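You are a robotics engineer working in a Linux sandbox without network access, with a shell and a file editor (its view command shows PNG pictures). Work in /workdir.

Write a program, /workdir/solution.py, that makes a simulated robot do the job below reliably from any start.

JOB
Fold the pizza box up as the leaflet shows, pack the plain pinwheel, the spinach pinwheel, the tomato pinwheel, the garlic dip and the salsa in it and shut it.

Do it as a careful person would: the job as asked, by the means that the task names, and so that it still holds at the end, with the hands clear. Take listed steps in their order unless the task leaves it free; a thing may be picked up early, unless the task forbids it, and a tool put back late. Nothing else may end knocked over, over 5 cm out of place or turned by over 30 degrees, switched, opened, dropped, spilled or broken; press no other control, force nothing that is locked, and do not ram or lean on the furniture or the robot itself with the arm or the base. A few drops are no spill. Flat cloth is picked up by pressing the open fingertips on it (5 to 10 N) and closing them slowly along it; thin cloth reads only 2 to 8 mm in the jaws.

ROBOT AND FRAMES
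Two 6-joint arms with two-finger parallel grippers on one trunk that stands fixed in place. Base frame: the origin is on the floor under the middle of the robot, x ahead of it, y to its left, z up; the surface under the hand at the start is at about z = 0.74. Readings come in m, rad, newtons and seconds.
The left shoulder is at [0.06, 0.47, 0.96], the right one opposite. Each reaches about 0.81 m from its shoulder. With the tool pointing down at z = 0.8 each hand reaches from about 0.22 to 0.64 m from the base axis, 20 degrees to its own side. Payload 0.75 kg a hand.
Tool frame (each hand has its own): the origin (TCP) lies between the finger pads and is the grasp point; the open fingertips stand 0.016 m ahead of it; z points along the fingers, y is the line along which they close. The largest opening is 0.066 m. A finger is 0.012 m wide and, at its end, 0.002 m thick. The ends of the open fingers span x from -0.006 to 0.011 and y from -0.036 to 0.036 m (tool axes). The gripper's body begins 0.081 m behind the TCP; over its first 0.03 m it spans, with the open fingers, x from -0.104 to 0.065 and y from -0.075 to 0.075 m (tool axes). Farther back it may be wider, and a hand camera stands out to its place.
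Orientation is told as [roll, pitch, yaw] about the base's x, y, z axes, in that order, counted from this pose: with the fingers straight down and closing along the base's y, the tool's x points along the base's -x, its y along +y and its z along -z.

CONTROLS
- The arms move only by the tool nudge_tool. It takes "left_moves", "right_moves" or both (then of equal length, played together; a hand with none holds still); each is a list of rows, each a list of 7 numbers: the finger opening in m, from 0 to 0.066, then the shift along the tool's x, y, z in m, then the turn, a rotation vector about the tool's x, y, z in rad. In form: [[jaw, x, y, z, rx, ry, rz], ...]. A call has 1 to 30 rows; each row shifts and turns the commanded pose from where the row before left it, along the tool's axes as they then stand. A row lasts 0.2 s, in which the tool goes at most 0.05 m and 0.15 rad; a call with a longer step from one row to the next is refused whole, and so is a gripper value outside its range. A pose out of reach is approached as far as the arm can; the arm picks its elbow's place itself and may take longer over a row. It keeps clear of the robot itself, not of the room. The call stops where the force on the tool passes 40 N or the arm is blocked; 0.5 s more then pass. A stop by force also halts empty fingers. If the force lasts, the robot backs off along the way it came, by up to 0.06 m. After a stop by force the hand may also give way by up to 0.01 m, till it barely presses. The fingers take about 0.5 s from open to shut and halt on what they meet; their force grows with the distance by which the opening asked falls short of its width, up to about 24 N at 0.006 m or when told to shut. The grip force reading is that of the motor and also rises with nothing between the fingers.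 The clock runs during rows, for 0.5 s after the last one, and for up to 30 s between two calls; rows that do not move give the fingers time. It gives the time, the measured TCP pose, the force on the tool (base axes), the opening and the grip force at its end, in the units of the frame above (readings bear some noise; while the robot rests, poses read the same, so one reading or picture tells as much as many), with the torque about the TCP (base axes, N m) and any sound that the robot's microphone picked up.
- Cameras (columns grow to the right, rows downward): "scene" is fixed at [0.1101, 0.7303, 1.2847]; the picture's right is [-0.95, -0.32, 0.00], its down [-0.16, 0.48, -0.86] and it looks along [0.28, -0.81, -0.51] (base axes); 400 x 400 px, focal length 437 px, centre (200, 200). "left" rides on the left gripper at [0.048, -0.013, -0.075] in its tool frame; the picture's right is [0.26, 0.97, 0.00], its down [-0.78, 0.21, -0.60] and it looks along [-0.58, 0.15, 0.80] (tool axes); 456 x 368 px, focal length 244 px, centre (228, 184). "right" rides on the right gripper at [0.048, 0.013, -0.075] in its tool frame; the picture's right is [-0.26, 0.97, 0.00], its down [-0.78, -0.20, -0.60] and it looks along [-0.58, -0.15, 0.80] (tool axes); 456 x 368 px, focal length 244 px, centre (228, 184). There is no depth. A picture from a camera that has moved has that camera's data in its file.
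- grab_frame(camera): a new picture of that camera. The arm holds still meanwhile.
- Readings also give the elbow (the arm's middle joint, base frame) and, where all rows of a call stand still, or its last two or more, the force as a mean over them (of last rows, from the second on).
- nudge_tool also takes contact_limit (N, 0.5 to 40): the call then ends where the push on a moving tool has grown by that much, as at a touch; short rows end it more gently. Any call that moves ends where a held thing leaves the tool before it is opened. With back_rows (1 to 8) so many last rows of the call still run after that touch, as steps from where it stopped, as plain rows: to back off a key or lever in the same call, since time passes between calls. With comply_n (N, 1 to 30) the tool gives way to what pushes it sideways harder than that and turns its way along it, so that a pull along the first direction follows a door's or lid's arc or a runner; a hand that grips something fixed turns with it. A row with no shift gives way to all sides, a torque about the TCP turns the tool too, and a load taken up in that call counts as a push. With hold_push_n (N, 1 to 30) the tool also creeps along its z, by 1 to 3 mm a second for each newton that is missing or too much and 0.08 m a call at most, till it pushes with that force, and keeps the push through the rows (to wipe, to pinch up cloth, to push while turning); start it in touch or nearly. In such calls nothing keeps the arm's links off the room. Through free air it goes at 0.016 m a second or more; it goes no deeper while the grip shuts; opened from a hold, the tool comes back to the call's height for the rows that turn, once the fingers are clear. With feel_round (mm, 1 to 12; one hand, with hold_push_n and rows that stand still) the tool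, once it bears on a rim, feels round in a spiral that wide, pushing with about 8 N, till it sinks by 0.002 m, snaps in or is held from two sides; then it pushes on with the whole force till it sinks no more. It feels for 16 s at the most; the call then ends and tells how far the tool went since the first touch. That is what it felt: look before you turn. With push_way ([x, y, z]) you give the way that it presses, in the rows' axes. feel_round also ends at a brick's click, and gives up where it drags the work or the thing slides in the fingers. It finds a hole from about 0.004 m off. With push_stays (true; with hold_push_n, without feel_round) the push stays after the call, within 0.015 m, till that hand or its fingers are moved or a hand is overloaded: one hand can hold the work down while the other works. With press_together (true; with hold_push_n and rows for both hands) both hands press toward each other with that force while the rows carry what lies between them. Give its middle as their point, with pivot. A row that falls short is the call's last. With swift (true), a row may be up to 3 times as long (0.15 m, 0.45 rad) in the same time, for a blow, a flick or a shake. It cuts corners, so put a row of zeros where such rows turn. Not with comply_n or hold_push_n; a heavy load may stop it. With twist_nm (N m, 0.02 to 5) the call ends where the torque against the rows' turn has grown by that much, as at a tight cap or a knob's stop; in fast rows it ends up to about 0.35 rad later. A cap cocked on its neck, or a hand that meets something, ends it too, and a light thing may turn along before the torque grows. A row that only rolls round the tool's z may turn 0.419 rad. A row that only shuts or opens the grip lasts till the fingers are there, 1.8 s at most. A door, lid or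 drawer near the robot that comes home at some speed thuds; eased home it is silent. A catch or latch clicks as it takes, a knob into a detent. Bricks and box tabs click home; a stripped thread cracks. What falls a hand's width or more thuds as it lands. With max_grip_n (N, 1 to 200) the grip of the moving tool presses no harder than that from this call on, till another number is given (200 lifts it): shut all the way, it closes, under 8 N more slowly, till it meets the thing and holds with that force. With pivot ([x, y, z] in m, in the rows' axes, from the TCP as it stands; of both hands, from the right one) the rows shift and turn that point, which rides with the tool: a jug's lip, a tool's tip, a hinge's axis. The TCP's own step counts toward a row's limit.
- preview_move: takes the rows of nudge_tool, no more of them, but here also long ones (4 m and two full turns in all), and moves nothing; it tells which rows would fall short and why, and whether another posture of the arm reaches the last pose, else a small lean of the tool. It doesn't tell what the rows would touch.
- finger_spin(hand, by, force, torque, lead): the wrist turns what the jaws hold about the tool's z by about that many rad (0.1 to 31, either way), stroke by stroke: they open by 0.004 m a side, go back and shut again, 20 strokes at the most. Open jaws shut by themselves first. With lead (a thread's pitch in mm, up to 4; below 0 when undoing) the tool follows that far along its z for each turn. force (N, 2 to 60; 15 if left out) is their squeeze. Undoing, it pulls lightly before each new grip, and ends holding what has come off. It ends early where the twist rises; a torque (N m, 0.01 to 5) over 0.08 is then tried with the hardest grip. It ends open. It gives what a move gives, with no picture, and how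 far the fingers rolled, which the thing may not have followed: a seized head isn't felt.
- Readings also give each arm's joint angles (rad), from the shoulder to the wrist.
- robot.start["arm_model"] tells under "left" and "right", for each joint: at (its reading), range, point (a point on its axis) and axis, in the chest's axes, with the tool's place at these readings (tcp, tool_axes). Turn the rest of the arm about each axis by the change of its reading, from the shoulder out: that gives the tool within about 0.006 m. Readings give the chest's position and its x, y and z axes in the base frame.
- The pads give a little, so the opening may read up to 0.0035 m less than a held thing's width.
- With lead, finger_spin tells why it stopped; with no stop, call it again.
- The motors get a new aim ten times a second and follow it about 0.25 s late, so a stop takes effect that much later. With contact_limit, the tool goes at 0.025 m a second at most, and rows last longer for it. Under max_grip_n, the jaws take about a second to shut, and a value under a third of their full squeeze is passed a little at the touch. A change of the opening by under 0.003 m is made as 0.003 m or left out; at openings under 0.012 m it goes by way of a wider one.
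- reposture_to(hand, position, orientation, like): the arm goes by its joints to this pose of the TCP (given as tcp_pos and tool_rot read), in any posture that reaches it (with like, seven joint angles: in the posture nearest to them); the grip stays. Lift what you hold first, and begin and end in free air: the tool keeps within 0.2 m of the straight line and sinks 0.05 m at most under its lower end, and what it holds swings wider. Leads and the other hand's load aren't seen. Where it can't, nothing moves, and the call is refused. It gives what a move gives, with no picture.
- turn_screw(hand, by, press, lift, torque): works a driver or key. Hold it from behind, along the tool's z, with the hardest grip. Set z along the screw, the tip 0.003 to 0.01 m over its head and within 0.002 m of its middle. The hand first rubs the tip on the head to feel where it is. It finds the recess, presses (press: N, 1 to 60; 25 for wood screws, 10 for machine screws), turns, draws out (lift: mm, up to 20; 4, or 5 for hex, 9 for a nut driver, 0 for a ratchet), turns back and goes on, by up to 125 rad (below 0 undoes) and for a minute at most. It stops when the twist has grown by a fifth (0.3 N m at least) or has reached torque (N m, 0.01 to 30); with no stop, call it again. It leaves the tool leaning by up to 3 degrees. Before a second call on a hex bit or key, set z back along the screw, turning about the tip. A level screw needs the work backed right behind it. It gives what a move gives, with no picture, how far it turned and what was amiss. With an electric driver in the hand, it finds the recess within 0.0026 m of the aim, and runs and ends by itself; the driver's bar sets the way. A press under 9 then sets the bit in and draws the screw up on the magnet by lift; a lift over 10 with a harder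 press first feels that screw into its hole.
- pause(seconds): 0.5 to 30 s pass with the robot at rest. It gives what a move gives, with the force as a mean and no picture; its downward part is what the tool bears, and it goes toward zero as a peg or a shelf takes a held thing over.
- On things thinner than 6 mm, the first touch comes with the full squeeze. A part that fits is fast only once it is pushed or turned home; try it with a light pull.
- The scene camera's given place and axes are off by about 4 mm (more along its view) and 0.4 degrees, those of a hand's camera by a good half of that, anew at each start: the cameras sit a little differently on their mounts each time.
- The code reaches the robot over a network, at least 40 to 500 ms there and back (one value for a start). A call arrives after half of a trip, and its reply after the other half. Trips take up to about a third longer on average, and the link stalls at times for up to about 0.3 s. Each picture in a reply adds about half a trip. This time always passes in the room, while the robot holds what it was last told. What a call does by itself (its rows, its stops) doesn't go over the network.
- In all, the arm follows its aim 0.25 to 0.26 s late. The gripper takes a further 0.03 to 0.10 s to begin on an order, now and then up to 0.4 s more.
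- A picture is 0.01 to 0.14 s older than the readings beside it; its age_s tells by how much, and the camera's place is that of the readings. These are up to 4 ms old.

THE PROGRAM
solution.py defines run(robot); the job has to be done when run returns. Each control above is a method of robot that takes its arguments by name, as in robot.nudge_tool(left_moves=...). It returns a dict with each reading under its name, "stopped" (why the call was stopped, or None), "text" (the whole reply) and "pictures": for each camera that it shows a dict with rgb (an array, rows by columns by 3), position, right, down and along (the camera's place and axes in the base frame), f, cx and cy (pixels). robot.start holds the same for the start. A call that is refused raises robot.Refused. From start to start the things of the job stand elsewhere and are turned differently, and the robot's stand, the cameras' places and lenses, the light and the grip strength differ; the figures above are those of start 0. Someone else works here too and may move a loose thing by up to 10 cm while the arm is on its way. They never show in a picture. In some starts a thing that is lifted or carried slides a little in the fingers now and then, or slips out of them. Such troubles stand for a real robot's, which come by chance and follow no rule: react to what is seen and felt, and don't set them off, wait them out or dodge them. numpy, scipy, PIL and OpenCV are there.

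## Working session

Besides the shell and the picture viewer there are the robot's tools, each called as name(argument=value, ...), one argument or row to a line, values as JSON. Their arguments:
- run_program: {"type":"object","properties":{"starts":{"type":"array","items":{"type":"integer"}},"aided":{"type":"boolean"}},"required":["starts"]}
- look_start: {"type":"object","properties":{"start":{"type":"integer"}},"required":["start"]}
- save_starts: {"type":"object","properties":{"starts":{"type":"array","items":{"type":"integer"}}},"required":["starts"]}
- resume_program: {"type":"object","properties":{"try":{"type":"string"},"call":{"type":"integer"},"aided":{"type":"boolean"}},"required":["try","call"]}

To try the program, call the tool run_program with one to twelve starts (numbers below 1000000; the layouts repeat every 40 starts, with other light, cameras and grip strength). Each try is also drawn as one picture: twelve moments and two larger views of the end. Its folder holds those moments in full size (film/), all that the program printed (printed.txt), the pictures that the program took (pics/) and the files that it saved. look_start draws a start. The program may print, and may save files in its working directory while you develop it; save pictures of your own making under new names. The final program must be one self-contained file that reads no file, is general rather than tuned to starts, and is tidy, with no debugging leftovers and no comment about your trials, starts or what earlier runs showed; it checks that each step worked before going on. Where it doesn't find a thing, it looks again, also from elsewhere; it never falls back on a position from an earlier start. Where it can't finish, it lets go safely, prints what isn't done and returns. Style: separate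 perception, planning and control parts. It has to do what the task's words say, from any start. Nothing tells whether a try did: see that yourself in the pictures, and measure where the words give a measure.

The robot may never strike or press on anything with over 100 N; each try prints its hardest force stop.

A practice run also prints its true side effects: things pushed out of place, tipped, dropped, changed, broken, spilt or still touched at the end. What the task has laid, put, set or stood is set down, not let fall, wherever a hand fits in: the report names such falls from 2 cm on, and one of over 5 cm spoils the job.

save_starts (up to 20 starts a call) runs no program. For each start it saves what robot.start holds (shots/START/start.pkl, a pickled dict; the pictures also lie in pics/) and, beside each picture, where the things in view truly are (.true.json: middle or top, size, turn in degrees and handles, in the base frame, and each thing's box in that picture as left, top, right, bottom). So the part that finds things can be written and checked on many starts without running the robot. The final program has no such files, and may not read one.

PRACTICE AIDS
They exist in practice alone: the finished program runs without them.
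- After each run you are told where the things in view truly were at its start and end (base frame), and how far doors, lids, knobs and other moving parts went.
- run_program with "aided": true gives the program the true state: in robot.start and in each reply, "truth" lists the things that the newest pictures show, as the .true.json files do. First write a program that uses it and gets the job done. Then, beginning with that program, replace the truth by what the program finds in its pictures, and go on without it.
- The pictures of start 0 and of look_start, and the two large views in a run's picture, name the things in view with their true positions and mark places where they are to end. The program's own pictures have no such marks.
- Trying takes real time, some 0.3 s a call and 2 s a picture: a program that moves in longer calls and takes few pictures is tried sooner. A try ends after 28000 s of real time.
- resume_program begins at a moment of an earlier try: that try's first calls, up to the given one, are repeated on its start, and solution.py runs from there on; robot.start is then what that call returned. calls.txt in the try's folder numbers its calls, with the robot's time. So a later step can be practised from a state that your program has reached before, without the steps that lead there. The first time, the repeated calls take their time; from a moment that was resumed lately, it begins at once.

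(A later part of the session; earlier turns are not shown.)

```bash
cd /workdir && cat src/c_plan2.py
```

```text
# ---- what a hand does to the box -----------------------------------------------------
# Each function here turns some choices and the box as it is into a Plan.

class Plan:
    """One hand's moves for one action, in named parts. `contact` is the hand's pose when it takes
    hold of `panel`, `result` is the box as it should be afterwards, and `close` are solids that
    the fingers may come within a few millimetres of."""

    def __init__(self, hand, panel, contact, result, close=(), **parts):
        self.hand, self.panel, self.contact, self.result, self.parts = hand, panel, contact, result, parts
        self.close, self.samples = close, []
        jaw = max(step.jaw or 0 for part in parts.values() for step in part)
        for part in parts.values():
            for k, step in enumerate(part):
                jaw = jaw if step.jaw is None else step.jaw
                if k % 4 == 0 or k == len(part) - 1:
                    self.samples.append(step._replace(jaw=jaw))
        self.start = self.samples[0]

    def __getitem__(self, part):
        return self.parts[part]


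def sprung_back(angle):
    """The angle that a crease keeps when it has been held at `angle` for some seconds."""
    return float(np.clip(0.64 * (angle - 11.5), 0, 85))


def edge_lift(name, flip, along, box):
    """One finger presses the card down just inside a crease while the other drags the panel's edge up."""
    crease, angle, length = box.crease(name), box.angles[name], PANELS[name].length
    inner = max(-12, length - 62.3)
    width, level = length * np.cos(np.radians(angle)) - inner, -1.8
    first = level if angle < 5 else 1

    def at(up, lean, opening, jaw=None, newtons=0):
        return Step(at_crease(crease, inner, along, up + CARD / 2, 90 + lean, flip, offset=opening / 2),
                    jaw, down(newtons, flip * 10))

    return Plan("right", name, at(0, level, OPEN).pose, box.bent({name: angle + 12}),
                near=[at(55, level, OPEN, OPEN), at(8 + length * np.sin(np.radians(angle)), level, OPEN)],
                press=[at(4, level, OPEN), at(0, level, OPEN), at(0, level, OPEN, None, 11), at(0, level, OPEN, None, 22)]
                + ([at(0, first, width + 3, width + 3, 22)] if angle >= 5 else []),
                shut=[at(0, first, width, 0, 22)],
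                work=[at(0, lean, width, None, 22 - lean / 3.5) for lean in (*steps(first, 12, 2), *steps(12, 42, 3.5))],
                leave=[at(1, 25, OPEN, OPEN), at(35, 17, OPEN)])


def squeeze_up(name, flip, along, box):
    """One finger presses the floor down while the other pushes a slanting wall upright; both then bend it further."""
    crease = box.crease(name)

    def at(up, jaw, newtons=0):
        return Step(at_crease(crease, -10, along, up + CARD / 2, 90, flip, offset=jaw / 2), jaw, down(newtons, flip * jaw / 3))

    def held(angle):
        return Step(shift(z=np.interp(angle, (90, 110), (4, 18))) @ on_panel(crease, angle, 4, along, flip))

    return Plan("right", name, at(0, OPEN).pose, box.bent({name: 57}),
                near=[at(up, OPEN) for up in (70, 14, 5, 0, 0)] + [at(0, OPEN, newtons) for newtons in (7, 14, 20)],
                shut=[at(0, jaw, 20) for jaw in steps(OPEN, 16, 5)] + [at(1, 16), held(90)._replace(jaw=0)],
                work=[held(angle) for angle in (*steps(90, 132, 4), *steps(132, 90, 7))],
                leave=[at(2, 50), at(70, OPEN)])


Grasp = namedtuple("Grasp", "panel out along flip skew angle", defaults=(0.0, None))
SCOOP = 47
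DOUBLE_WALL = 6.9


def handling(grasp, course, box, push=FREE):
    """The right hand pinches a panel, which thereby takes the grasp's angle if it has one, and
    leads the box through the shapes of a course: there, and back to where the card is slack."""
    name, extra = grasp.panel, DOUBLE_WALL * (grasp.panel == "front wall")
    grip = shift(z=extra / 2) @ on_panel(np.eye(4), 0, grasp.out, grasp.along, grasp.flip, grasp.skew)
    held = box if grasp.angle is None else box.bent({name: grasp.angle})
    there, back, result = course(held)
    contact = held.frame(name) @ grip
    if grasp.angle == SCOOP:
        length = PANELS[name].length
        near = [Step(at_crease(box.crease(name), out, grasp.along, up, 50, grasp.flip, grasp.skew, offset=-15), 30)
                for out, up in ((length + 38, 50), (length + 14, 5), (length + 9, 3), (length - 15, 2))] + [Step(contact, 12)]
        result = result.bent({name: max(box.angles[name], sprung_back(SCOOP))})
    else:
        entry = pose(contact[:3, :3], (box.frame(name) @ grip)[:3, 3])
        near = [Step(entry @ shift(z=-70), 38 + extra, box=box), Step(entry), Step(contact, 15 + extra)]
    there = [Step(shape.frame(name) @ grip, None, push * min(1, k / 3), shape) for k, shape in enumerate(there)]
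    back = [Step(shape.frame(name) @ grip, None, push * (1 - k / len(back)), shape) for k, shape in enumerate(back, 1)]
    last = (there + back)[-1].pose
    return Plan("right", name, contact, result, near=near, work=there, back=back,
                leave=[Step(last, 28 + extra), Step(last @ shift(z=-55))])


def morph(box, angles, most=5):
    """The shapes on the way from a box's own angles to some others."""
    widest = max(abs(angle - box.angles[name]) for name, angle in angles.items())
    return [box.bent({name: box.angles[name] + k * (angle - box.angles[name]) for name, angle in angles.items()})
            for k in steps(0, 1, most / max(widest, 1e-6))]


def slide(place, box):
    shapes = [box.placed(blend(box.floor, place, k)) for k in steps(0, 1, 0.1)]
    return shapes, [], shapes[-1]


def bend(tops, box):
    slack = {name: max(sprung_back(top - 4), min(box.angles[name], top + 11.5)) for name, top in tops.items()}
    return morph(box, tops), morph(box.bent(tops), slack, 8), box.bent(slack)


def wing_bend(wing, box):
    """A wing is let go from beyond upright, since friction then leaves it a little further in."""
    return morph(box, {wing: 146.6}), morph(box.bent({wing: 146.6}), {wing: 97}, 8), box.bent({wing: 85})


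def tip(name, top, slack, box):
    """The box is tipped up about one of the floor's creases, whose panel stays on the table."""
    crease = box.crease(name)

    def shape(tilt, angle):
        return box.bent({name: angle}).placed(crease @ turn(Y, tilt) @ inverse(crease) @ box.floor)

    return ([shape(tilt, max(tilt, box.angles[name])) for tilt in steps(0, top, 4)],
            [shape(tilt, max(tilt, slack)) for tilt in steps(top, 0, 5)], box.bent({name: slack}))


def hold_down(hand, spot, lean, heading, jaw, box, newtons=21):
    """Both fingertips press on a spot of the box; the hand's back leans to the side `heading` degrees from the box's u."""
    contact = box.floor @ shift(*spot) @ turn(Z, heading + 180) @ turn(Y, -lean) @ DOWN @ shift(x=-8.2 if lean else 0)
    return Plan(hand, "floor", contact, box,
                near=[Step(shift(z=75) @ contact, jaw, box=box), Step(shift(z=12) @ contact), Step(contact, box=box)]
                + [Step(contact, None, down(newtons * k)) for k in (0, 0.35, 0.7, 1)],
                leave=[Step(contact, None, down(newtons * k)) for k in (0.6, 0.3, 0)]
                + [Step(shift(z=z) @ contact) for z in (3, 7)] + [Step(shift(z=30) @ contact @ shift(z=-60))])


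def drag(spot, lean, heading, place, box):
    """Both fingertips press on the card and take it along over the table."""
    hold = hold_down("right", spot, lean, heading, OPEN, box, 16)
    work = [Step(shape.floor @ inverse(box.floor) @ hold.contact, None, down(16), shape) for shape in slide(place, box)[0]]
    return Plan("right", "floor", hold.contact, box.placed(place), near=hold["near"], work=work,
                leave=[Step(work[-1].pose), Step(shift(z=60) @ work[-1].pose)])


ROLLED = {"front wall": 89.5, "wall top": 86, "inner wall": 94}
UPRIGHT = {f"{side} {part}": 89.5 for side in SIDES for part in ("side", "front ear")}


def tab_moves(along, flip, skew, box):
    """The fingers take both walls higher up, so that friction can draw the inner one down."""
    def at(z, jaw, newtons=0):
        return Step(at_crease(box.crease("front wall"), -3, along, z, 90, flip, skew), jaw, down(newtons))

    return dict(regrip=[at(3.5, 15), at(15, 15)], draw=[at(15, 0, newtons) for newtons in (8, 12, 16, 20)],
                leave=[at(10, 30), Step(at(10, 30).pose @ shift(z=-70))])


def tab_seat(along, flip, skew, box):
    moves = tab_moves(along, flip, skew, box)
    low = moves["regrip"][0].pose
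    return Plan("right", "front wall", low, box.bent({**ROLLED, **UPRIGHT}),
                near=[Step(low @ shift(z=-80), 44), Step(low @ shift(z=-15)), Step(low)], **moves)


def roll_over(along, flip, skew, box):
    """One finger pushes the front wall up and the inner wall over, presses close to the crease till
    the ears have drawn the sides upright, and takes the inner wall down. The other finger has come to
    lie outside the front wall by then, and both squeeze the tabs along the floor into their slots."""
    crease, (wall0, top0, inner0) = box.crease("front wall"), (box.angles[name] for name in ROLLED)
    curl0 = top0 + inner0

    def place(x, z, rise, jaw, lean, push):
        return Step(at_crease(crease, x, along, z, rise, flip, lean, offset=jaw / 2), jaw, push)

    def at(wall, curl, out, newtons=0.0, away=0.0):
        bent = max(inner0 + min(13, (curl - curl0) / 2), curl - 95)
        shape = box.bent({"front wall": wall, "wall top": curl - bent, "inner wall": bent})
        inner, heading = inverse(crease) @ shape.frame("inner wall"), wall + curl
        x, _, z = apply(inner, np.array([out, 0, -CARD / 2 - away - np.interp(heading, (90, 150), (7, 2))]) * MM) / MM
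        rise = np.interp(heading, (60, 140, 180, 205, 230), (48, 55, 68, 78, 90))
        behind = np.interp(heading, (120, 190, 220), (14, 9, 2.5)) + 49 * np.cos(np.radians(wall))
        jaw = np.clip((behind - x) / np.sin(np.radians(rise)), 4, OPEN)
        level = np.interp(heading, (150, 165, 200, 225), (1, 0, 0.5, 0))
        return place(x, z, rise, jaw, skew * np.interp(heading, (60, 200), (0.3, 1)),
                     pushing(crease[:3, :3] @ inner[:3, 2] * newtons * [level, level, 1], flip * jaw / 2))

    bow = max(20, curl0 + 10)
    rising = [at(wall0 + k * (91 - wall0), curl0 + k * (bow - curl0), 37, 5 * k * k) for k in steps(0, 1, 0.1)]
    sinking = [place(-36, z, 90, 38, skew, down(newtons, flip * 19)) for z, newtons in ((14, 5), (7, 4), (3.5, 4))]
    shut = [place(2 - jaw, 3.5, 90, jaw, skew, down(2, flip * jaw / 2)) for jaw in steps(38, 9, 4)]
    return Plan("left", "inner wall", at(wall0, curl0, 37).pose, box.bent({**ROLLED, **UPRIGHT}),
                near=[at(wall0, curl0, out, 0, away) for out, away in ((80, 12), (48, 12), (37, 4))] + rising,
                work=[at(91, curl, 37, 5) for curl in steps(bow, max(bow, 62), 11)],
                press=[at(*mark) for mark in ((89, 70, 31, 7), (88, 78, 25, 9), (88, 86, 20, 11), (88, 94, 17, 13),
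                                              (88, 100, 16, 15), (89, 104, 16, 15), (89, 104, 16, 15))],
                curl=[at(*mark) for mark in ((89, 108, 22, 11), (89, 114, 28, 9), (89, 122, 33, 8), (89, 135, 37, 7))],
                sink=sinking, shut=shut, **tab_moves(along, flip, skew, box))


SHUT = {"back wall": 88.5, "lid": 92.5, "flap": 90, "far wing": 88, "near wing": 88}


def lid_push(shut, across, skew, box):
    """Both fingertips push the lid from behind: first at its far end, then near its crease, so
    that the back wall is upright before the lid bends over it. To `shut` it, they go on from there."""
    wall, lid = box.angles["back wall"], box.angles["lid"]

    def at(wall, lid, away=0.0, newtons=0.0):
        shape, slope = box.bent({"back wall": wall, "lid": lid}), wall + lid
        out = np.interp(slope, (15, 28, 40, 62, 85, 125, 165), (170, 150, 150, 110, 48, 55, 66))
        rise = np.interp(slope, (35, 62, 90, 130, 168), (8, 22, 42, 56, 62))
        x, _, z = apply(inverse(box.crease("back wall")) @ shape.frame("lid"), np.array([out, 0, -CARD / 2 - away]) * MM) / MM
        hand = at_crease(box.crease("back wall"), x, across, z, rise, 1, skew * np.cos(np.radians(rise))) @ turn(Z, -90)
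        push = shape.frame("lid")[:3, 2] * newtons + box.floor[:3, 1] * min(newtons, 3) * 0.3
        return Step(hand @ shift(x=1.3), 50, pushing(push), shape)

    upright, near = max(lid, 20), [Step(at(wall, lid, 12).pose @ shift(z=-50), 50, box=box), at(wall, lid, 12)]
    work = [at(wall + k * (91 - wall), lid + k * (upright - lid), newtons=2 * k) for k in steps(0, 1, 0.07)]
    if shut:
        return Plan("right", "lid", at(wall, lid).pose, box.bent(SHUT), near=near,
                    work=work + [at(90, angle, newtons=np.interp(angle, (30, 54), (2, 3.2))) for angle in steps(upright, 54, 3)],
                    hover=[at(90, angle, newtons=np.interp(angle, (54, 70), (3.2, 4))) for angle in steps(54, 72, 3)],
                    enter=[at(90, 77, newtons=5), at(90, 82, newtons=7)], sink=[at(90, 86, newtons=8)],
                    home=[at(90, 90, newtons=9), at(90, 90, newtons=20)],
                    leave=[at(90, 90, newtons=newtons) for newtons in (12, 6, 3, 0, 0)]
                    + [at(90, 90, away) for away in (2, 4, 7, 11, 30)] + [Step(at(90, 90, 70).pose @ shift(z=-40))])
    rest = {"back wall": 41, "lid": max(lid, 10)}
    back = [at(91 + k * (rest["back wall"] - 91), upright + k * (rest["lid"] - upright)) for k in steps(0, 1, 0.1)]
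    return Plan("right", "lid", at(wall, lid).pose, box.bent(rest), near=near, work=work, back=back,
                leave=[Step(back[-1].pose @ shift(z=-60))])


CARRY_HEIGHT = 70


def round_disc(foot, heading, lean):
    """The left hand with its pads on either side of a disc; its fingers point `heading` degrees off the way from its shoulder."""
    above = pose(position=foot + Z * (HEIGHT / 2 + 3) * MM)
    return above @ turn(Z, heading) @ pose(leaning("left", foot, lean)[:3, :3]) @ shift(*-HELD)


def walls(box):
    return box_blocks(box, CARD / 2)[1:]


def pick_up(heading, lean, beside, foot, box):
    """The left hand takes a disc from between other things."""
    contact = round_disc(foot, heading, lean)
    above = shift(z=CARRY_HEIGHT) @ contact
    in_box = np.abs(apply(inverse(box.floor), foot)[:2]).max() < 0.1
    way_in = [above @ shift(z=-25), shift(z=35) @ contact] if in_box else [contact @ shift(z=-70), contact @ shift(z=-25)]
    return Plan("left", "floor", contact, box, beside + walls(box),
                near=[Step(way_in[0], OPEN), Step(way_in[1]), Step(contact)], leave=[Step(above)])


def set_down(spot, heading, lean, beside, box):
    """The left hand lowers the disc that it holds onto a spot of the box's floor."""
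    contact = round_disc(apply(box.floor, np.array([*spot, CARD / 2]) * MM), heading, lean)
    above = shift(z=CARRY_HEIGHT) @ contact
    return Plan("left", "floor", contact, box, beside + walls(box),
                near=[Step(above), Step(shift(z=30) @ contact), Step(contact)], leave=[Step(contact, 58), Step(above)])


def topple(face, heading, lean, beside, box):
    """The left fingertips push over a disc that stands on its edge, so that this face comes to lie on top."""
    def at(out, up=0):
        place = face[:3, 3] + (face[:3, 2] * out + Z * (11 + up)) * MM
        return Step(pose(position=place) @ turn(Z, heading) @ pose(leaning("left", place, lean)[:3, :3]), 0)

    return Plan("left", "floor", at(0).pose, box, beside + walls(box),
                near=[at(38, 70), at(38), at(0), at(-28)], leave=[at(-28, 70)])


def flap_tuck(across, lean, box):
    """The left fingertips keep the box from sliding away, and later push the flap in over the front wall."""
    def at(v, z, newtons=0.0):
        hand = box.floor @ shift(across, v, z) @ turn(Z, -90) @ turn(Y, -lean) @ DOWN @ shift(x=1.3)
        return Step(hand, 44, pushing(-box.floor[:3, 1] * newtons))

    return Plan("left", "floor", at(88, 61).pose, box,
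                near=[at(160, 95), at(114, 42), at(105, 40)],
                work=[at(115, 42), at(115, 61), at(102, 61), at(93, 61, 1), at(85, 61, 2)],
                ease=[at(93, 61, 1)], leave=[at(118, 64), at(165, 105)])
```

```bash
cd /workdir && cat src/e_work.py; cat dev/h5.py dev/mk.py
```

```text
class Workplace:
    """Both arms with what is known about the room: goes to places and looks at things."""

    def __init__(self, robot):
        self.tracker = Tracker(robot.start)
        self.arms = {hand: Arm(robot, hand, self.tracker) for hand in SIGN}
        self.left, self.right = self.arms["left"], self.arms["right"]
        self.left.partner, self.right.partner = self.right, self.left
        self.room = Room(self.tracker, self.arms)
        self.tray, self.view, self.alarms = None, None, {}
        self.goods, self.views_of_goods = {}, deque(maxlen=12)

    @property
    def box(self):
        return self.tracker.box

    @property
    def clicks(self):
        return self.left.clicks + self.right.clicks

    def go(self, arm, goal, jaw=OPEN):
        """Through free air to a pose or a posture."""
        q = goal if np.ndim(goal) == 1 else self.tracker.joints_for(arm.hand, goal)
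        if q is None:
            raise Trouble(f"the {arm.hand} hand cannot reach")
        arm.anchor()
        jaw = 0 if arm.loaded else jaw
        if not arm.swing(self.room.route(arm.hand, q, max(jaw, arm.width)), jaw):
            raise Trouble(f"the {arm.hand} arm was stopped on its way")

    def park(self, arm):
        rest = pose(position=(0.29, -0.52 * SIGN[arm.hand], 1.06)) @ DOWN
        if np.linalg.norm((arm.pose - rest)[:3, 3]) > 0.03:
            self.go(arm, rest)

    def look(self, arm, search=0.0):
        sight = arm.sight()
        verdict = self.tracker.correct(sight, search)
        self.view = self.tracker.camera(arm.hand, arm.q, arm.heading), sight.picture
        return verdict

    def look_at(self, arm, target, distances, like=DOWN, spread=30):
        """Takes the nearest of some viewpoints of a place."""
        views = self.room.viewpoints(arm.hand, np.asarray(target), like, distances, spread, 8)
        views = views or self.room.viewpoints(arm.hand, np.asarray(target), like, (0.15, 0.55), 80, 4)
        if not views:
            raise Trouble(f"the {arm.hand} hand finds nowhere to look from")
        self.go(arm, min(views, key=lambda q: travel(q, arm.q)))

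    def find_box(self, arm, within=0.13):
        """Looks for the box from high up, wherever it has got to."""
        for attempt in range(6):
            self.look_at(arm, apply(self.box.floor, (0, self.room.random.uniform(-0.08, 0.05), 0)), (0.34, 0.46),
                         spread=20 + 10 * attempt)
            if self.look(arm, within) == FITS and self.tracker.last.matched > 300:
                return
        raise Trouble("the box is not to be seen")

    def study(self, arm, spots, measures, within, distances=(0.14, 0.3), tries=4, decide=False):
        """Looks at some spots, given as hand poses, till the doubt about some measures is small; to `decide`,
        also till the estimate has no rival. Tells whether the box has been seen to be as estimated."""
        tracker, seen = self.tracker, False

        def drawback(q):
            telling = np.log(tracker.contrast(arm.hand, q) + 200) if decide and tracker.rival else 0
            return np.log(tracker.doubt(measures, arm.hand, q) + within / 2) + 0.25 * travel(q, arm.q) - telling / 2

        for attempt in range(tries):
            views = [q for T in spots for q in self.room.viewpoints(
                arm.hand, T[:3, 3], T, distances, 45 + 10 * attempt, 40 // len(spots))]
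            if not views:
                distances = (distances[0], distances[1] + 0.1)
                continue
            self.go(arm, min(views, key=drawback))
            verdict = self.look(arm)
            if verdict == DIFFERS and self.look(arm, 0.05) != FITS:
                self.find_box(arm)
            seen |= verdict != UNCLEAR
            if verdict == FITS and tracker.doubt(measures) < within and not (decide and tracker.rival):
                break
        return seen

    def check(self, arm, creases):
        """Looks how far some creases are bent."""
        creases = list({**dict.fromkeys(creases), **self.tracker.rival})
        places = [apply(self.box.frame(name), PANELS[name].outline.mean(0)) for name in creases]
        spots = [leaning(arm.hand, place, 15) @ turn(Z, roll) for place in places for roll in (-70, 0, 70)]
        if not self.study(arm, spots, self.tracker.bends(creases), 1.5, tries=5, decide=True):
            raise Trouble("the box is not clearly seen")
        self.tracker.rival = {}

    def box_is_elsewhere(self, arm):
        """Looks whether the box has left its place. An alarm that has just proved false is not raised again."""
        last = self.alarms.pop(arm.hand, None)
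        if self.look(arm) != DIFFERS or last is not None and np.linalg.norm(last - self.box.floor[:3, 3]) < 0.008:
            return False
        self.alarms[arm.hand] = self.box.floor[:3, 3]
        self.tracker.expect(slip=30)
        return True

    def in_box(self, place, edge=72):
        return np.abs(apply(inverse(self.box.floor), place)[:2]).max() < edge * MM

    def _ground(self, place):
        if self.in_box(place, 97):
            return TABLE + CARD * MM
        return TABLE + TRAY_FLOOR * MM * (np.abs(apply(inverse(self.tray), place) / MM) < TRAY / 2)[:2].all()

    def spot(self, middle, within):
        """Notes where the left camera shows goods round a place, and returns their names."""
        self.look(self.left)
        self.views_of_goods.append(self.view)
        camera, picture = self.view
        found = name_discs(find_discs(camera, picture, middle, within), self.goods)
        for name, disc in found.items():
            self.goods[name] = camera.on_level(camera.pixels(disc.top), self._ground(disc.top) + HEIGHT * MM) - Z * HEIGHT * MM
        self.room.things["goods"] = [disc_block(foot, 10) for foot in self.goods.values()]
        return list(found)

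    def seek(self, name, first):
        """Looks for one of the goods: at a likely place, then at the tray, the box and all round them."""
        tray, box = self.tray[:3, 3], self.box.floor[:3, 3]
        for attempt, place in enumerate([first, first, tray, box] + [tray, (tray + box) / 2, box] * 3):
            place = place + self.room.random.normal(0, 0.008 * attempt, 3) * [1, 1, 0]
            self.look_at(self.left, place, (0.22, 0.34), leaning("left", place, 5), 25 + 3 * attempt)
            if name in self.spot(place, 0.2):
                return
        self.goods.pop(name, None)
        raise Trouble(f"the {name} is not to be seen")

    def others(self, name):
        return [place for other, place in self.goods.items() if other != name]

    def on_edge(self, name):
        """The face of one of the goods, if the latest pictures show it standing on its edge."""
        places = level_grid((self.tray + self.box.floor)[:3, 3] / 2, 0.26, 4 * MM, RADIUS + 2)
        u, v, _ = apply(inverse(self.box.floor), places).T / MM
        free = (np.maximum(np.abs(u), np.abs(v)) < 80) | (np.abs(u) > 112) | (v > 116)
        for other in self.others(name):
            free &= np.linalg.norm((places - other)[:, :2], axis=1) > 32 * MM
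        return find_on_edge(self.views_of_goods, places[free])

    def survey(self):
        """Finds the blank and what stands round it, and learns the errors of both arms on the blank's outline."""
        right, left = self.right, self.left
        for arm in (right, left):
            arm.anchor()
        self.park(left)
        self.find_box(right, 0.2)
        self.room.things["unseen"] = [block(np.eye(4), (500, -900, 740), (900, 900, 1010), 0),
                                      block(np.eye(4), (150, 0, 740), (900, 900, 870), 0)]
        self._learn_arm(right, [(u, v) for u in (-120, 120) for v in (-260, -120, 100)], 3)
        leaflet = self._find(right, find_leaflet, (0.66, -0.2, 0.84), turn(Y, -50) @ DOWN, "leaflet")
        self.room.things["leaflet"] = [block(leaflet, -LEAFLET / 2 * [0, 1, 0], LEAFLET * [0, 0.5, 1] + [150, 0, 0], 14)]
        self.tracker.lookalikes += faces(leaflet, -LEAFLET / 2 * [0, 1, 0], LEAFLET * [0, 0.5, 1])
        self.room.things["unseen"] = [block(np.eye(4), (150, 0, 740), (900, 900, 870), 0)]
        self._learn_arm(right, [(u, v) for u in (-120, 120) for v in (-260, -120, 100)], 4)
        self.park(right)
        self._learn_arm(left, [(u, 150) for u in (-100, 0, 100)], 3, (0.28, 0.42))
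        self.find_tray((0.44, 0.2, TABLE))
        self.look_at(left, (0.43, 0.42, TABLE), (0.36, 0.46))
        self.look(left)
        clutter = [(np.eye(4), (*spots.min(0) / MM, 740), (*spots.max(0) / MM, 855)) for spots in find_clutter(*self.view)]
        self.room.things["clutter"] = [block(frame, low - 50 * Z, high, 10) for frame, low, high in clutter]
        for thing in clutter + [(self.tray, -TRAY / 2 * [0.85, 0.8, 0], TRAY / 2 * [0.85, 0.8, 4])]:
            self.tracker.lookalikes += faces(*thing)
        del self.room.things["unseen"]
        self._learn_arm(left, [(u, 150) for u in (-100, 0, 100)], 4)

    def find_tray(self, near):
        self.tray = self._find(self.left, find_tray, near, DOWN, "tray")
        self.room.things["tray"] = tray_blocks(self.tray)

    def _learn_arm(self, arm, places, looks, distances=(0.14, 0.36)):
        spots = [leaning(arm.hand, apply(self.box.floor, np.array([u, v, 0]) * MM), 30) @ turn(X, lean) @ turn(Z, roll)
                 for (u, v), (lean, roll) in zip(itertools.cycle(places), itertools.product((-25, 25), (-100, 0, 100)))]
        misses = np.concatenate([self.tracker.misses(arm.hand, T, "floor") for T in spots])
        joints = np.degrees(np.eye(len(FIRST_SPREAD))[PART[arm.hand, "joints"]])
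        self.study(arm, spots, np.r_[misses, joints], 0, distances, looks)

    def _find(self, arm, finder, where, like, name):
        views = []
        for attempt in range(6):
            self.look_at(arm, where + self.room.random.normal(0, 0.02 * attempt, 3) * [1, 1, 0], (0.34, 0.48), like)
            self.look(arm)
            views.append(self.view)
            found = finder(views[-3:]) if len(views) > 1 else None
            if found is not None:
                return found
        raise Trouble(f"the {name} is not to be seen")
def run(robot):
    W=begin(robot,Job); QUIET[0]=True; TALK[0]=False; LIMIT[0]=SPY.t+2600
    stages=[('s',W.survey),('a',W.raise_sides),('b',partial(W.turn_ears_in,'front')),('c',W.roll_front_wall),('d',partial(W.turn_ears_in,'back')),
            ('e',W.raise_lid_flaps),('f',W.raise_back_wall),('g',W.pack),('h',W.shut)]
    if 'e' in getattr(W,'done',''): W.bends_owed=dict.fromkeys(WINGS,0)
    try:
        for name,f in stages:
            if name in getattr(W,'done',''): continue
            ONLY[:]=[] if name in 'sabc' else ["FBE","NBE","BW","L","FWi","NWi","FL"]
            f(); snap(); W.done=getattr(W,'done','')+name; print(SPY.n,'DONE',name,'t=%.0f'%SPY.t,describe(truth()),goods(W) if name in 'gh' else ''); checkpoint(name,W)
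        W.clear_hands(); snap(); print('END',describe(truth()))
    except (Trouble,Enough) as t: print('TROUBLE',repr(t))
    finally: savelog()
import sys,glob,base64,pickle,py_compile
# mk.py exp.py [run checkpoint]
src=''.join(open(f).read() for f in sorted(glob.glob('/workdir/src/*.py')))
res=''
if len(sys.argv)>2:
    d=glob.glob(f'/workdir/runs/{int(sys.argv[2].split("_")[0]):03d}_start{sys.argv[2].split("_")[1] if "_" in sys.argv[2] else "*"}')[0]
    b=open(f'{d}/cp_{sys.argv[3]}.pkl','rb').read()
    if len(sys.argv)>4:
        st=pickle.loads(b); n=st['n']=int(sys.argv[4]); L=[l for l in pickle.load(open(d+'/log.pkl','rb')) if 'x' in l and l['n']>n][0]
        st['tracker'].update(state=L['x'],covariance=L['P'],rival={}); st['arms']={h:{} for h in st['arms']}; st['true']=('Box',L['floor'],L['angles']); b=pickle.dumps(st)
    res=base64.b64encode(b).decode(); print('resume',d.split('/')[-1],pickle.loads(b)['n'])
open('/workdir/solution.py','w').write(src+open('/workdir/dev/harness.py').read()+f'RESUME="{res}"\n'+''.join(open('/workdir/dev/'+f+'.py').read() for f in sys.argv[1].split('+')))
py_compile.compile('/workdir/solution.py',doraise=True)
```

```bash
cd /workdir && d=$(ls -d runs/076_start163); grep -nE "trying again|TROUBLE|passed its limit|^END|DONE" $d/out.txt | cut -c1-260; echo; cat dev/harness.py | head -150
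```

```text
2:49 DONE s t=112 [381 -163 11.1d]  
15:178 DONE a t=414 [406 -191 -3.5d] FS=84 FFE=-5 FBE=-3 NS=84 NBE=-3 
19:214 DONE b t=516 [344 -233 -3.4d] FS=84 FFE=80 FBE=-3 NS=82 NFE=78 NBE=-3 
29:   STOP 291 stopped in row 3 (left hand): the force on the tool passed its limit at 40 N (the readings are from after the stop); the
30:roll the front wall over: the inner wall does not go home; trying again
33:roll the front wall over: the left hand finds no free way; trying again
35:roll the front wall over: the left hand finds no free way; trying again
37:roll the front wall over: the left hand finds no free way; trying again
39:roll the front wall over: the left hand finds no free way; trying again
42:   STOP 368 stopped in row 1 (left hand): the force on the tool passed its limit at 40 N (the readings are from after the stop); the
43:roll the front wall over: the left hand was stopped; trying again
47:roll the front wall over: the box is not where it was; trying again
64:roll the front wall over: the box is not where it was; trying again
65:TROUBLE Trouble('could not roll the front wall over')



# ---- dev harness
import pickle,base64,time
np.set_printoptions(precision=1,suppress=True,linewidth=170)
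LOG=[]; LIMIT=[1800]
class Enough(Exception): pass
def tname(n): return 'pizza box '+n.replace('far ','left ').replace('near ','right ').replace('wing','lid wing').replace('flap','lid flap')
SHORT={n:''.join(w[0] for w in n.split()).upper() for n in CREASES}; SHORT.update({'far wing':'FWi','near wing':'NWi','flap':'FL'})
class Spy:
    def __init__(s,robot,n=0):
        s.robot,s.start,s.Refused,s.n=robot,robot.start,robot.Refused,n; s.truth={}; s.seen=[]; s.note(robot.start)
    def note(s,r):
        if r.get('truth') is not None:
            s.seen=[t['name'] for t in r['truth']]
            for t in r['truth']: s.truth[t['name']]=t
        s.t=r.get('t',getattr(s,'t',0))
        for k in r:
            if 'reach' in k or 'sound' in k or 'hear' in k or 'short' in k: print('   !!',s.n,k[:40],str(r[k])[:80])
        if r.get('stopped'): print('   STOP',s.n,r['stopped'][:120])
    def __getattr__(s,k):
        def f(**kw):
            if s.t>LIMIT[0]: raise Enough()
            r=getattr(s.robot,k)(**kw); s.n+=1; s.note(r); return r
        return f
def true_box(spy,old):
    ang={n:spy.truth[tname(n)]['now'] if tname(n) in spy.seen else old.angles[n] for n in CREASES}
    B=Box(np.eye(4),ang); P=[];Q=[]
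    if 'pizza box' in spy.seen: P.append([0,0,0]);Q.append(spy.truth['pizza box']['centre'])
    F=B.frames()
    for n in CREASES:
        if tname(n) in spy.seen and all(tname(m) in spy.seen for m in lineage(n)[1:-1]) and 'ear' not in n and 'wing' not in n:
            P.append(F[n][:3,3]);Q.append(spy.truth[tname(n)]['pivot'])
    if not P: return Box(old.floor,ang)
    P,Q=np.array(P,float),np.array(Q); T=old.floor.copy(); b=spy.truth['pizza box']
    flat='pizza box' in spy.seen and b['tilt']==0 and b['centre'][2]<.7425
    if 'pizza box' in spy.seen:
        y=np.radians(b['yaw']+180)
        if flat or abs(np.angle(np.exp(1j*(y-np.arctan2(T[1,0],T[0,0])))))>.05: T[:3,:3]=spin(Z*y)
    R=Rotation.align_vectors(np.r_[Q-Q.mean(0),T[:3,:3].T*.02],np.r_[P-P.mean(0),np.eye(3)*.02])[0].as_matrix()
    if flat: R=spin(Z*np.arctan2(R[1,0],R[0,0]))
    T=pose(R,Q.mean(0)-R@P.mean(0))
    if flat: T[2,3]=TABLE+CARD*MM/2
    return Box(T,ang)
ONLY=[]
def describe(B):
    e=Rotation.from_matrix(B.floor[:3,:3]).as_euler('xyz',degrees=True); p=B.floor[:3,3]*1e3
    return '[%.0f %.0f %.1fd'%(p[0],p[1],e[2])+(' z%.0f r%.0f p%.0f'%(p[2]-741.3,e[0],e[1]) if abs(e[:2]).max()>.5 or p[2]>743 else '')+'] '+' '.join('%s=%.0f'%(SHORT[n],a) for n,a in B.angles.items() if abs(a)>=2 and (not ONLY or SHORT[n] in ONLY))
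def tips(A,B):
    T=inverse(B.floor)@A.pose
    return ' '.join('(%.0f %.0f %.1f)'%tuple(apply(T,[0,sg*A.width/2*MM,0])*1e3+[0,0,1.3]) for sg in((-1,1) if A.width>4 else (0,)))
TRUE=[Box(on_table(.35,-.15,0),{n:0 for n in CREASES})]
def truth():
    if SPY.truth: TRUE[0]=true_box(SPY,TRUE[0])
    return TRUE[0]
def rep(tag,A):
    B=truth()
    print(SPY.n,tag,A.hand[0],'w%.1f g%.0f'%(A.width,A.squeeze),tips(A,B if SPY.truth else A.tracker.box),describe(B) if SPY.truth else ''); return B
def snap(cam='scene',tag=''):
    LOG.append(dict(kind='shot',tag=tag,cam=cam,pic=SPY.grab_frame(camera=cam)['pictures'][cam]))
def checkpoint(name,W):
    W.right.wait(.5)
    st=dict(n=SPY.n,truth=SPY.truth,true=TRUE[0],tracker={k:v for k,v in W.tracker.__dict__.items() if k not in('last','free_views')},things=W.room.things,
            W={k:v for k,v in W.__dict__.items() if k not in('tracker','arms','left','right','room','view','views_of_goods')},
            arms={h:{k:v for k,v in a.__dict__.items() if k not in('robot','tracker','reply','partner')} for h,a in W.arms.items()})
    pickle.dump(plain(st),open(f'cp_{name}.pkl','wb'))
def plain(o):
    if isinstance(o,Box): return ('Box',o.floor,o.angles)
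    if isinstance(o,dict): return {k:plain(v) for k,v in o.items()}
    return o
def unplain(o):
    if isinstance(o,tuple) and len(o)==3 and isinstance(o[0],str) and o[0]=='Box': return Box(*o[1:])
    if isinstance(o,dict): return {k:unplain(v) for k,v in o.items()}
    return o
def begin(robot,make):
    global SPY
    st=unplain(pickle.loads(base64.b64decode(RESUME))) if RESUME else None
    SPY=Spy(robot,st['n'] if st else 0)
    if st: SPY.start={**robot.start,'pictures':{h:dict(right=X,down=Y,along=Z,position=X,f=1,cx=1,cy=1,rgb=np.zeros((2,2,3))) for h in SIGN}}
    W=make(SPY)
    if st:
        SPY.truth={**st['truth'],**SPY.truth}; TRUE[0]=st['true']
        W.tracker.__dict__.update(st['tracker']); W.room.things={k:[(*b,False)[:4] for b in t] for k,t in st['things'].items()}; W.__dict__.update(st['W']); W.tried=Counter(W.tried)
        if not W.tracker.lookalikes: W.tracker.lookalikes=[f for k,t in W.room.things.items() for b in t for f in faces(inverse(b[0]),-b[1]/MM,b[1]/MM)]
        for h,a in W.arms.items(): a.__dict__.update({k:v for k,v in st['arms'][h].items() if k!='lost'})
    return W
def savelog(): pickle.dump(LOG,open('log.pkl','wb'))
_play=Arm._play
def play(s,rows,**o):
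    if not rows: return True
    m=min(joint_margin(r[0]) for r in rows)
    if m<.02: print('   LIMIT',np.degrees(min((r[0] for r in rows),key=joint_margin)))
    ok=_play(s,rows,**o); LOG.append(dict(kind='move',hand=s.hand,n=SPY.n,q=s.q,aim=s.aim_q,heading=s.heading,trim=s.trim.copy(),push=s.push,rows=len(rows),w=s.width,g=s.squeeze,err=(s.pose-s.aim)[:3,3]*1e3,f=s.reply[s.hand+'_force'])); return ok
Arm._play=play
_sight=Tracker.sight
def sight(s,*a): SPY.shot=a; return _sight(s,*a)
Tracker.sight=sight
_correct=Tracker.correct
QUIET=[False]
def correct(s,si,search=0.):
    x,P,rv=s.state.copy(),s.covariance.copy(),dict(s.rival); t=time.process_time(); v=_correct(s,si,search); t=time.process_time()-t; B=truth(); E=s._box(s.last.state)
    d=inverse(B.floor)@E.floor
    bad=' '.join('%s=%.0f%+.0f~%.0f'%(SHORT[n],B.angles[n],E.angles[n]-B.angles[n],s.doubt(s.bends([n]))) for n in CREASES if abs(E.angles[n]-B.angles[n])>2.5)
    tag='%s %s%s m%.0f s%.1f z%.0f'%(si.hand[0],v[:4],'*' if search else '',s.last.matched,s.last.stray,s.last.surprise)+(' err %.0f %.0f %.1fd %s'%(*(E.floor-B.floor)[:2,3]*1e3,np.degrees(np.arctan2(d[1,0],d[0,0])),bad) if SPY.truth else ' '+describe(E))
    if not QUIET[0] or v!=FITS: print(SPY.n,'  #%d'%sum(l['kind']=='shot' for l in LOG),tag)
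    LOG.append(dict(kind='shot',tag=tag,cam=si.hand,args=SPY.shot[:4],pic=dict(rgb=SPY.shot[4]),x=x,P=P.astype('f8'),search=search,alike=s.lookalikes,rival=rv,fit=s.last.state.copy(),white=s.white[si.hand],mount=s.mount[si.hand],lens=s.lens[si.hand],floor=B.floor,angles=B.angles,n=SPY.n,cpu=t,
                    truth={n:SPY.truth[n] for n in SPY.seen if 'pizza' not in n}))
    return v
Tracker.correct=correct
TALK=[True]; FINE=[99]
def lead(arm,way,**o):
    n=FINE[0] if len(way)>8 else 99
    for k in range(0,max(len(way),1),n):
        ok=arm.follow(way[k:k+n],**o)
        if TALK[0] and way: rep('   .',arm)
        if not ok: break
    if not ok: raise Trouble(f"the {arm.hand} hand was stopped")
Hands.lead=staticmethod(lead)
_doing=Hands.doing
def doing(s,action,slip,creases,or_else=()):
    sp,o,h=s.room.choose(action,s.box)
    def nm(o): return o and o.func.__name__+str([tuple(a) if isinstance(a,Grasp) else a.func.__name__ if isinstance(a,partial) else a for a in o.args if not isinstance(a,np.ndarray)]).replace("'","").replace('right, ','')
    print(SPY.n,'==',nm(o),nm(h) or '','spare %.0f t=%.0f'%(sp,SPY.t),describe(truth()) if SPY.truth and not TALK[0] else ''); return _doing(s,action,slip,creases,or_else)
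Hands.doing=doing
_insist=Arm.insist
def insist(s,way,most):
    f=s.follow
    def follow(w,**o):
        r=f(w,**o); TALK[0] and rep('   i e%.0f,%.0f,%.0f F%.0f,%.0f,%.0f'%(*(s.aim-s.pose)[:3,3]*1e3,*s.push[0]),s); return r
    s.follow=follow
    try: return _insist(s,way,most)
    finally: del s.follow
Arm.insist=insist
_print=print; OUT=open('out.txt','w')
def print(*a): _print(*a,file=OUT,flush=True)

def goods(W):
    B=truth(); o=[]
    for n in GOODS:
        t=SPY.truth.get(n)
        if t:
            c=np.array(t['centre']); l=apply(inverse(B.floor),c)*1e3
            o.append('%s'%n[:2]+('[%.0f %.0f %.0f]'%(*l[:2],c[2]*1e3-740) if abs(l[:2]).max()<100 else '(%.0f %.0f %.0f)'%(*c[:2]*1e3,c[2]*1e3-740))+(' tilt%.0f'%t['tilt'] if t['tilt'] else ''))
    return ' '.join(o)
_name_discs=name_discs
def name_discs(discs,known):
    f=_name_discs(discs,known); SPY.discs=discs,f; return f
_spot=Workplace.spot
def spot(s,*a):
    r=_spot(s,*a); d,f=SPY.discs; LOG[-1]['discs']=[tuple(x) for x in d]
```

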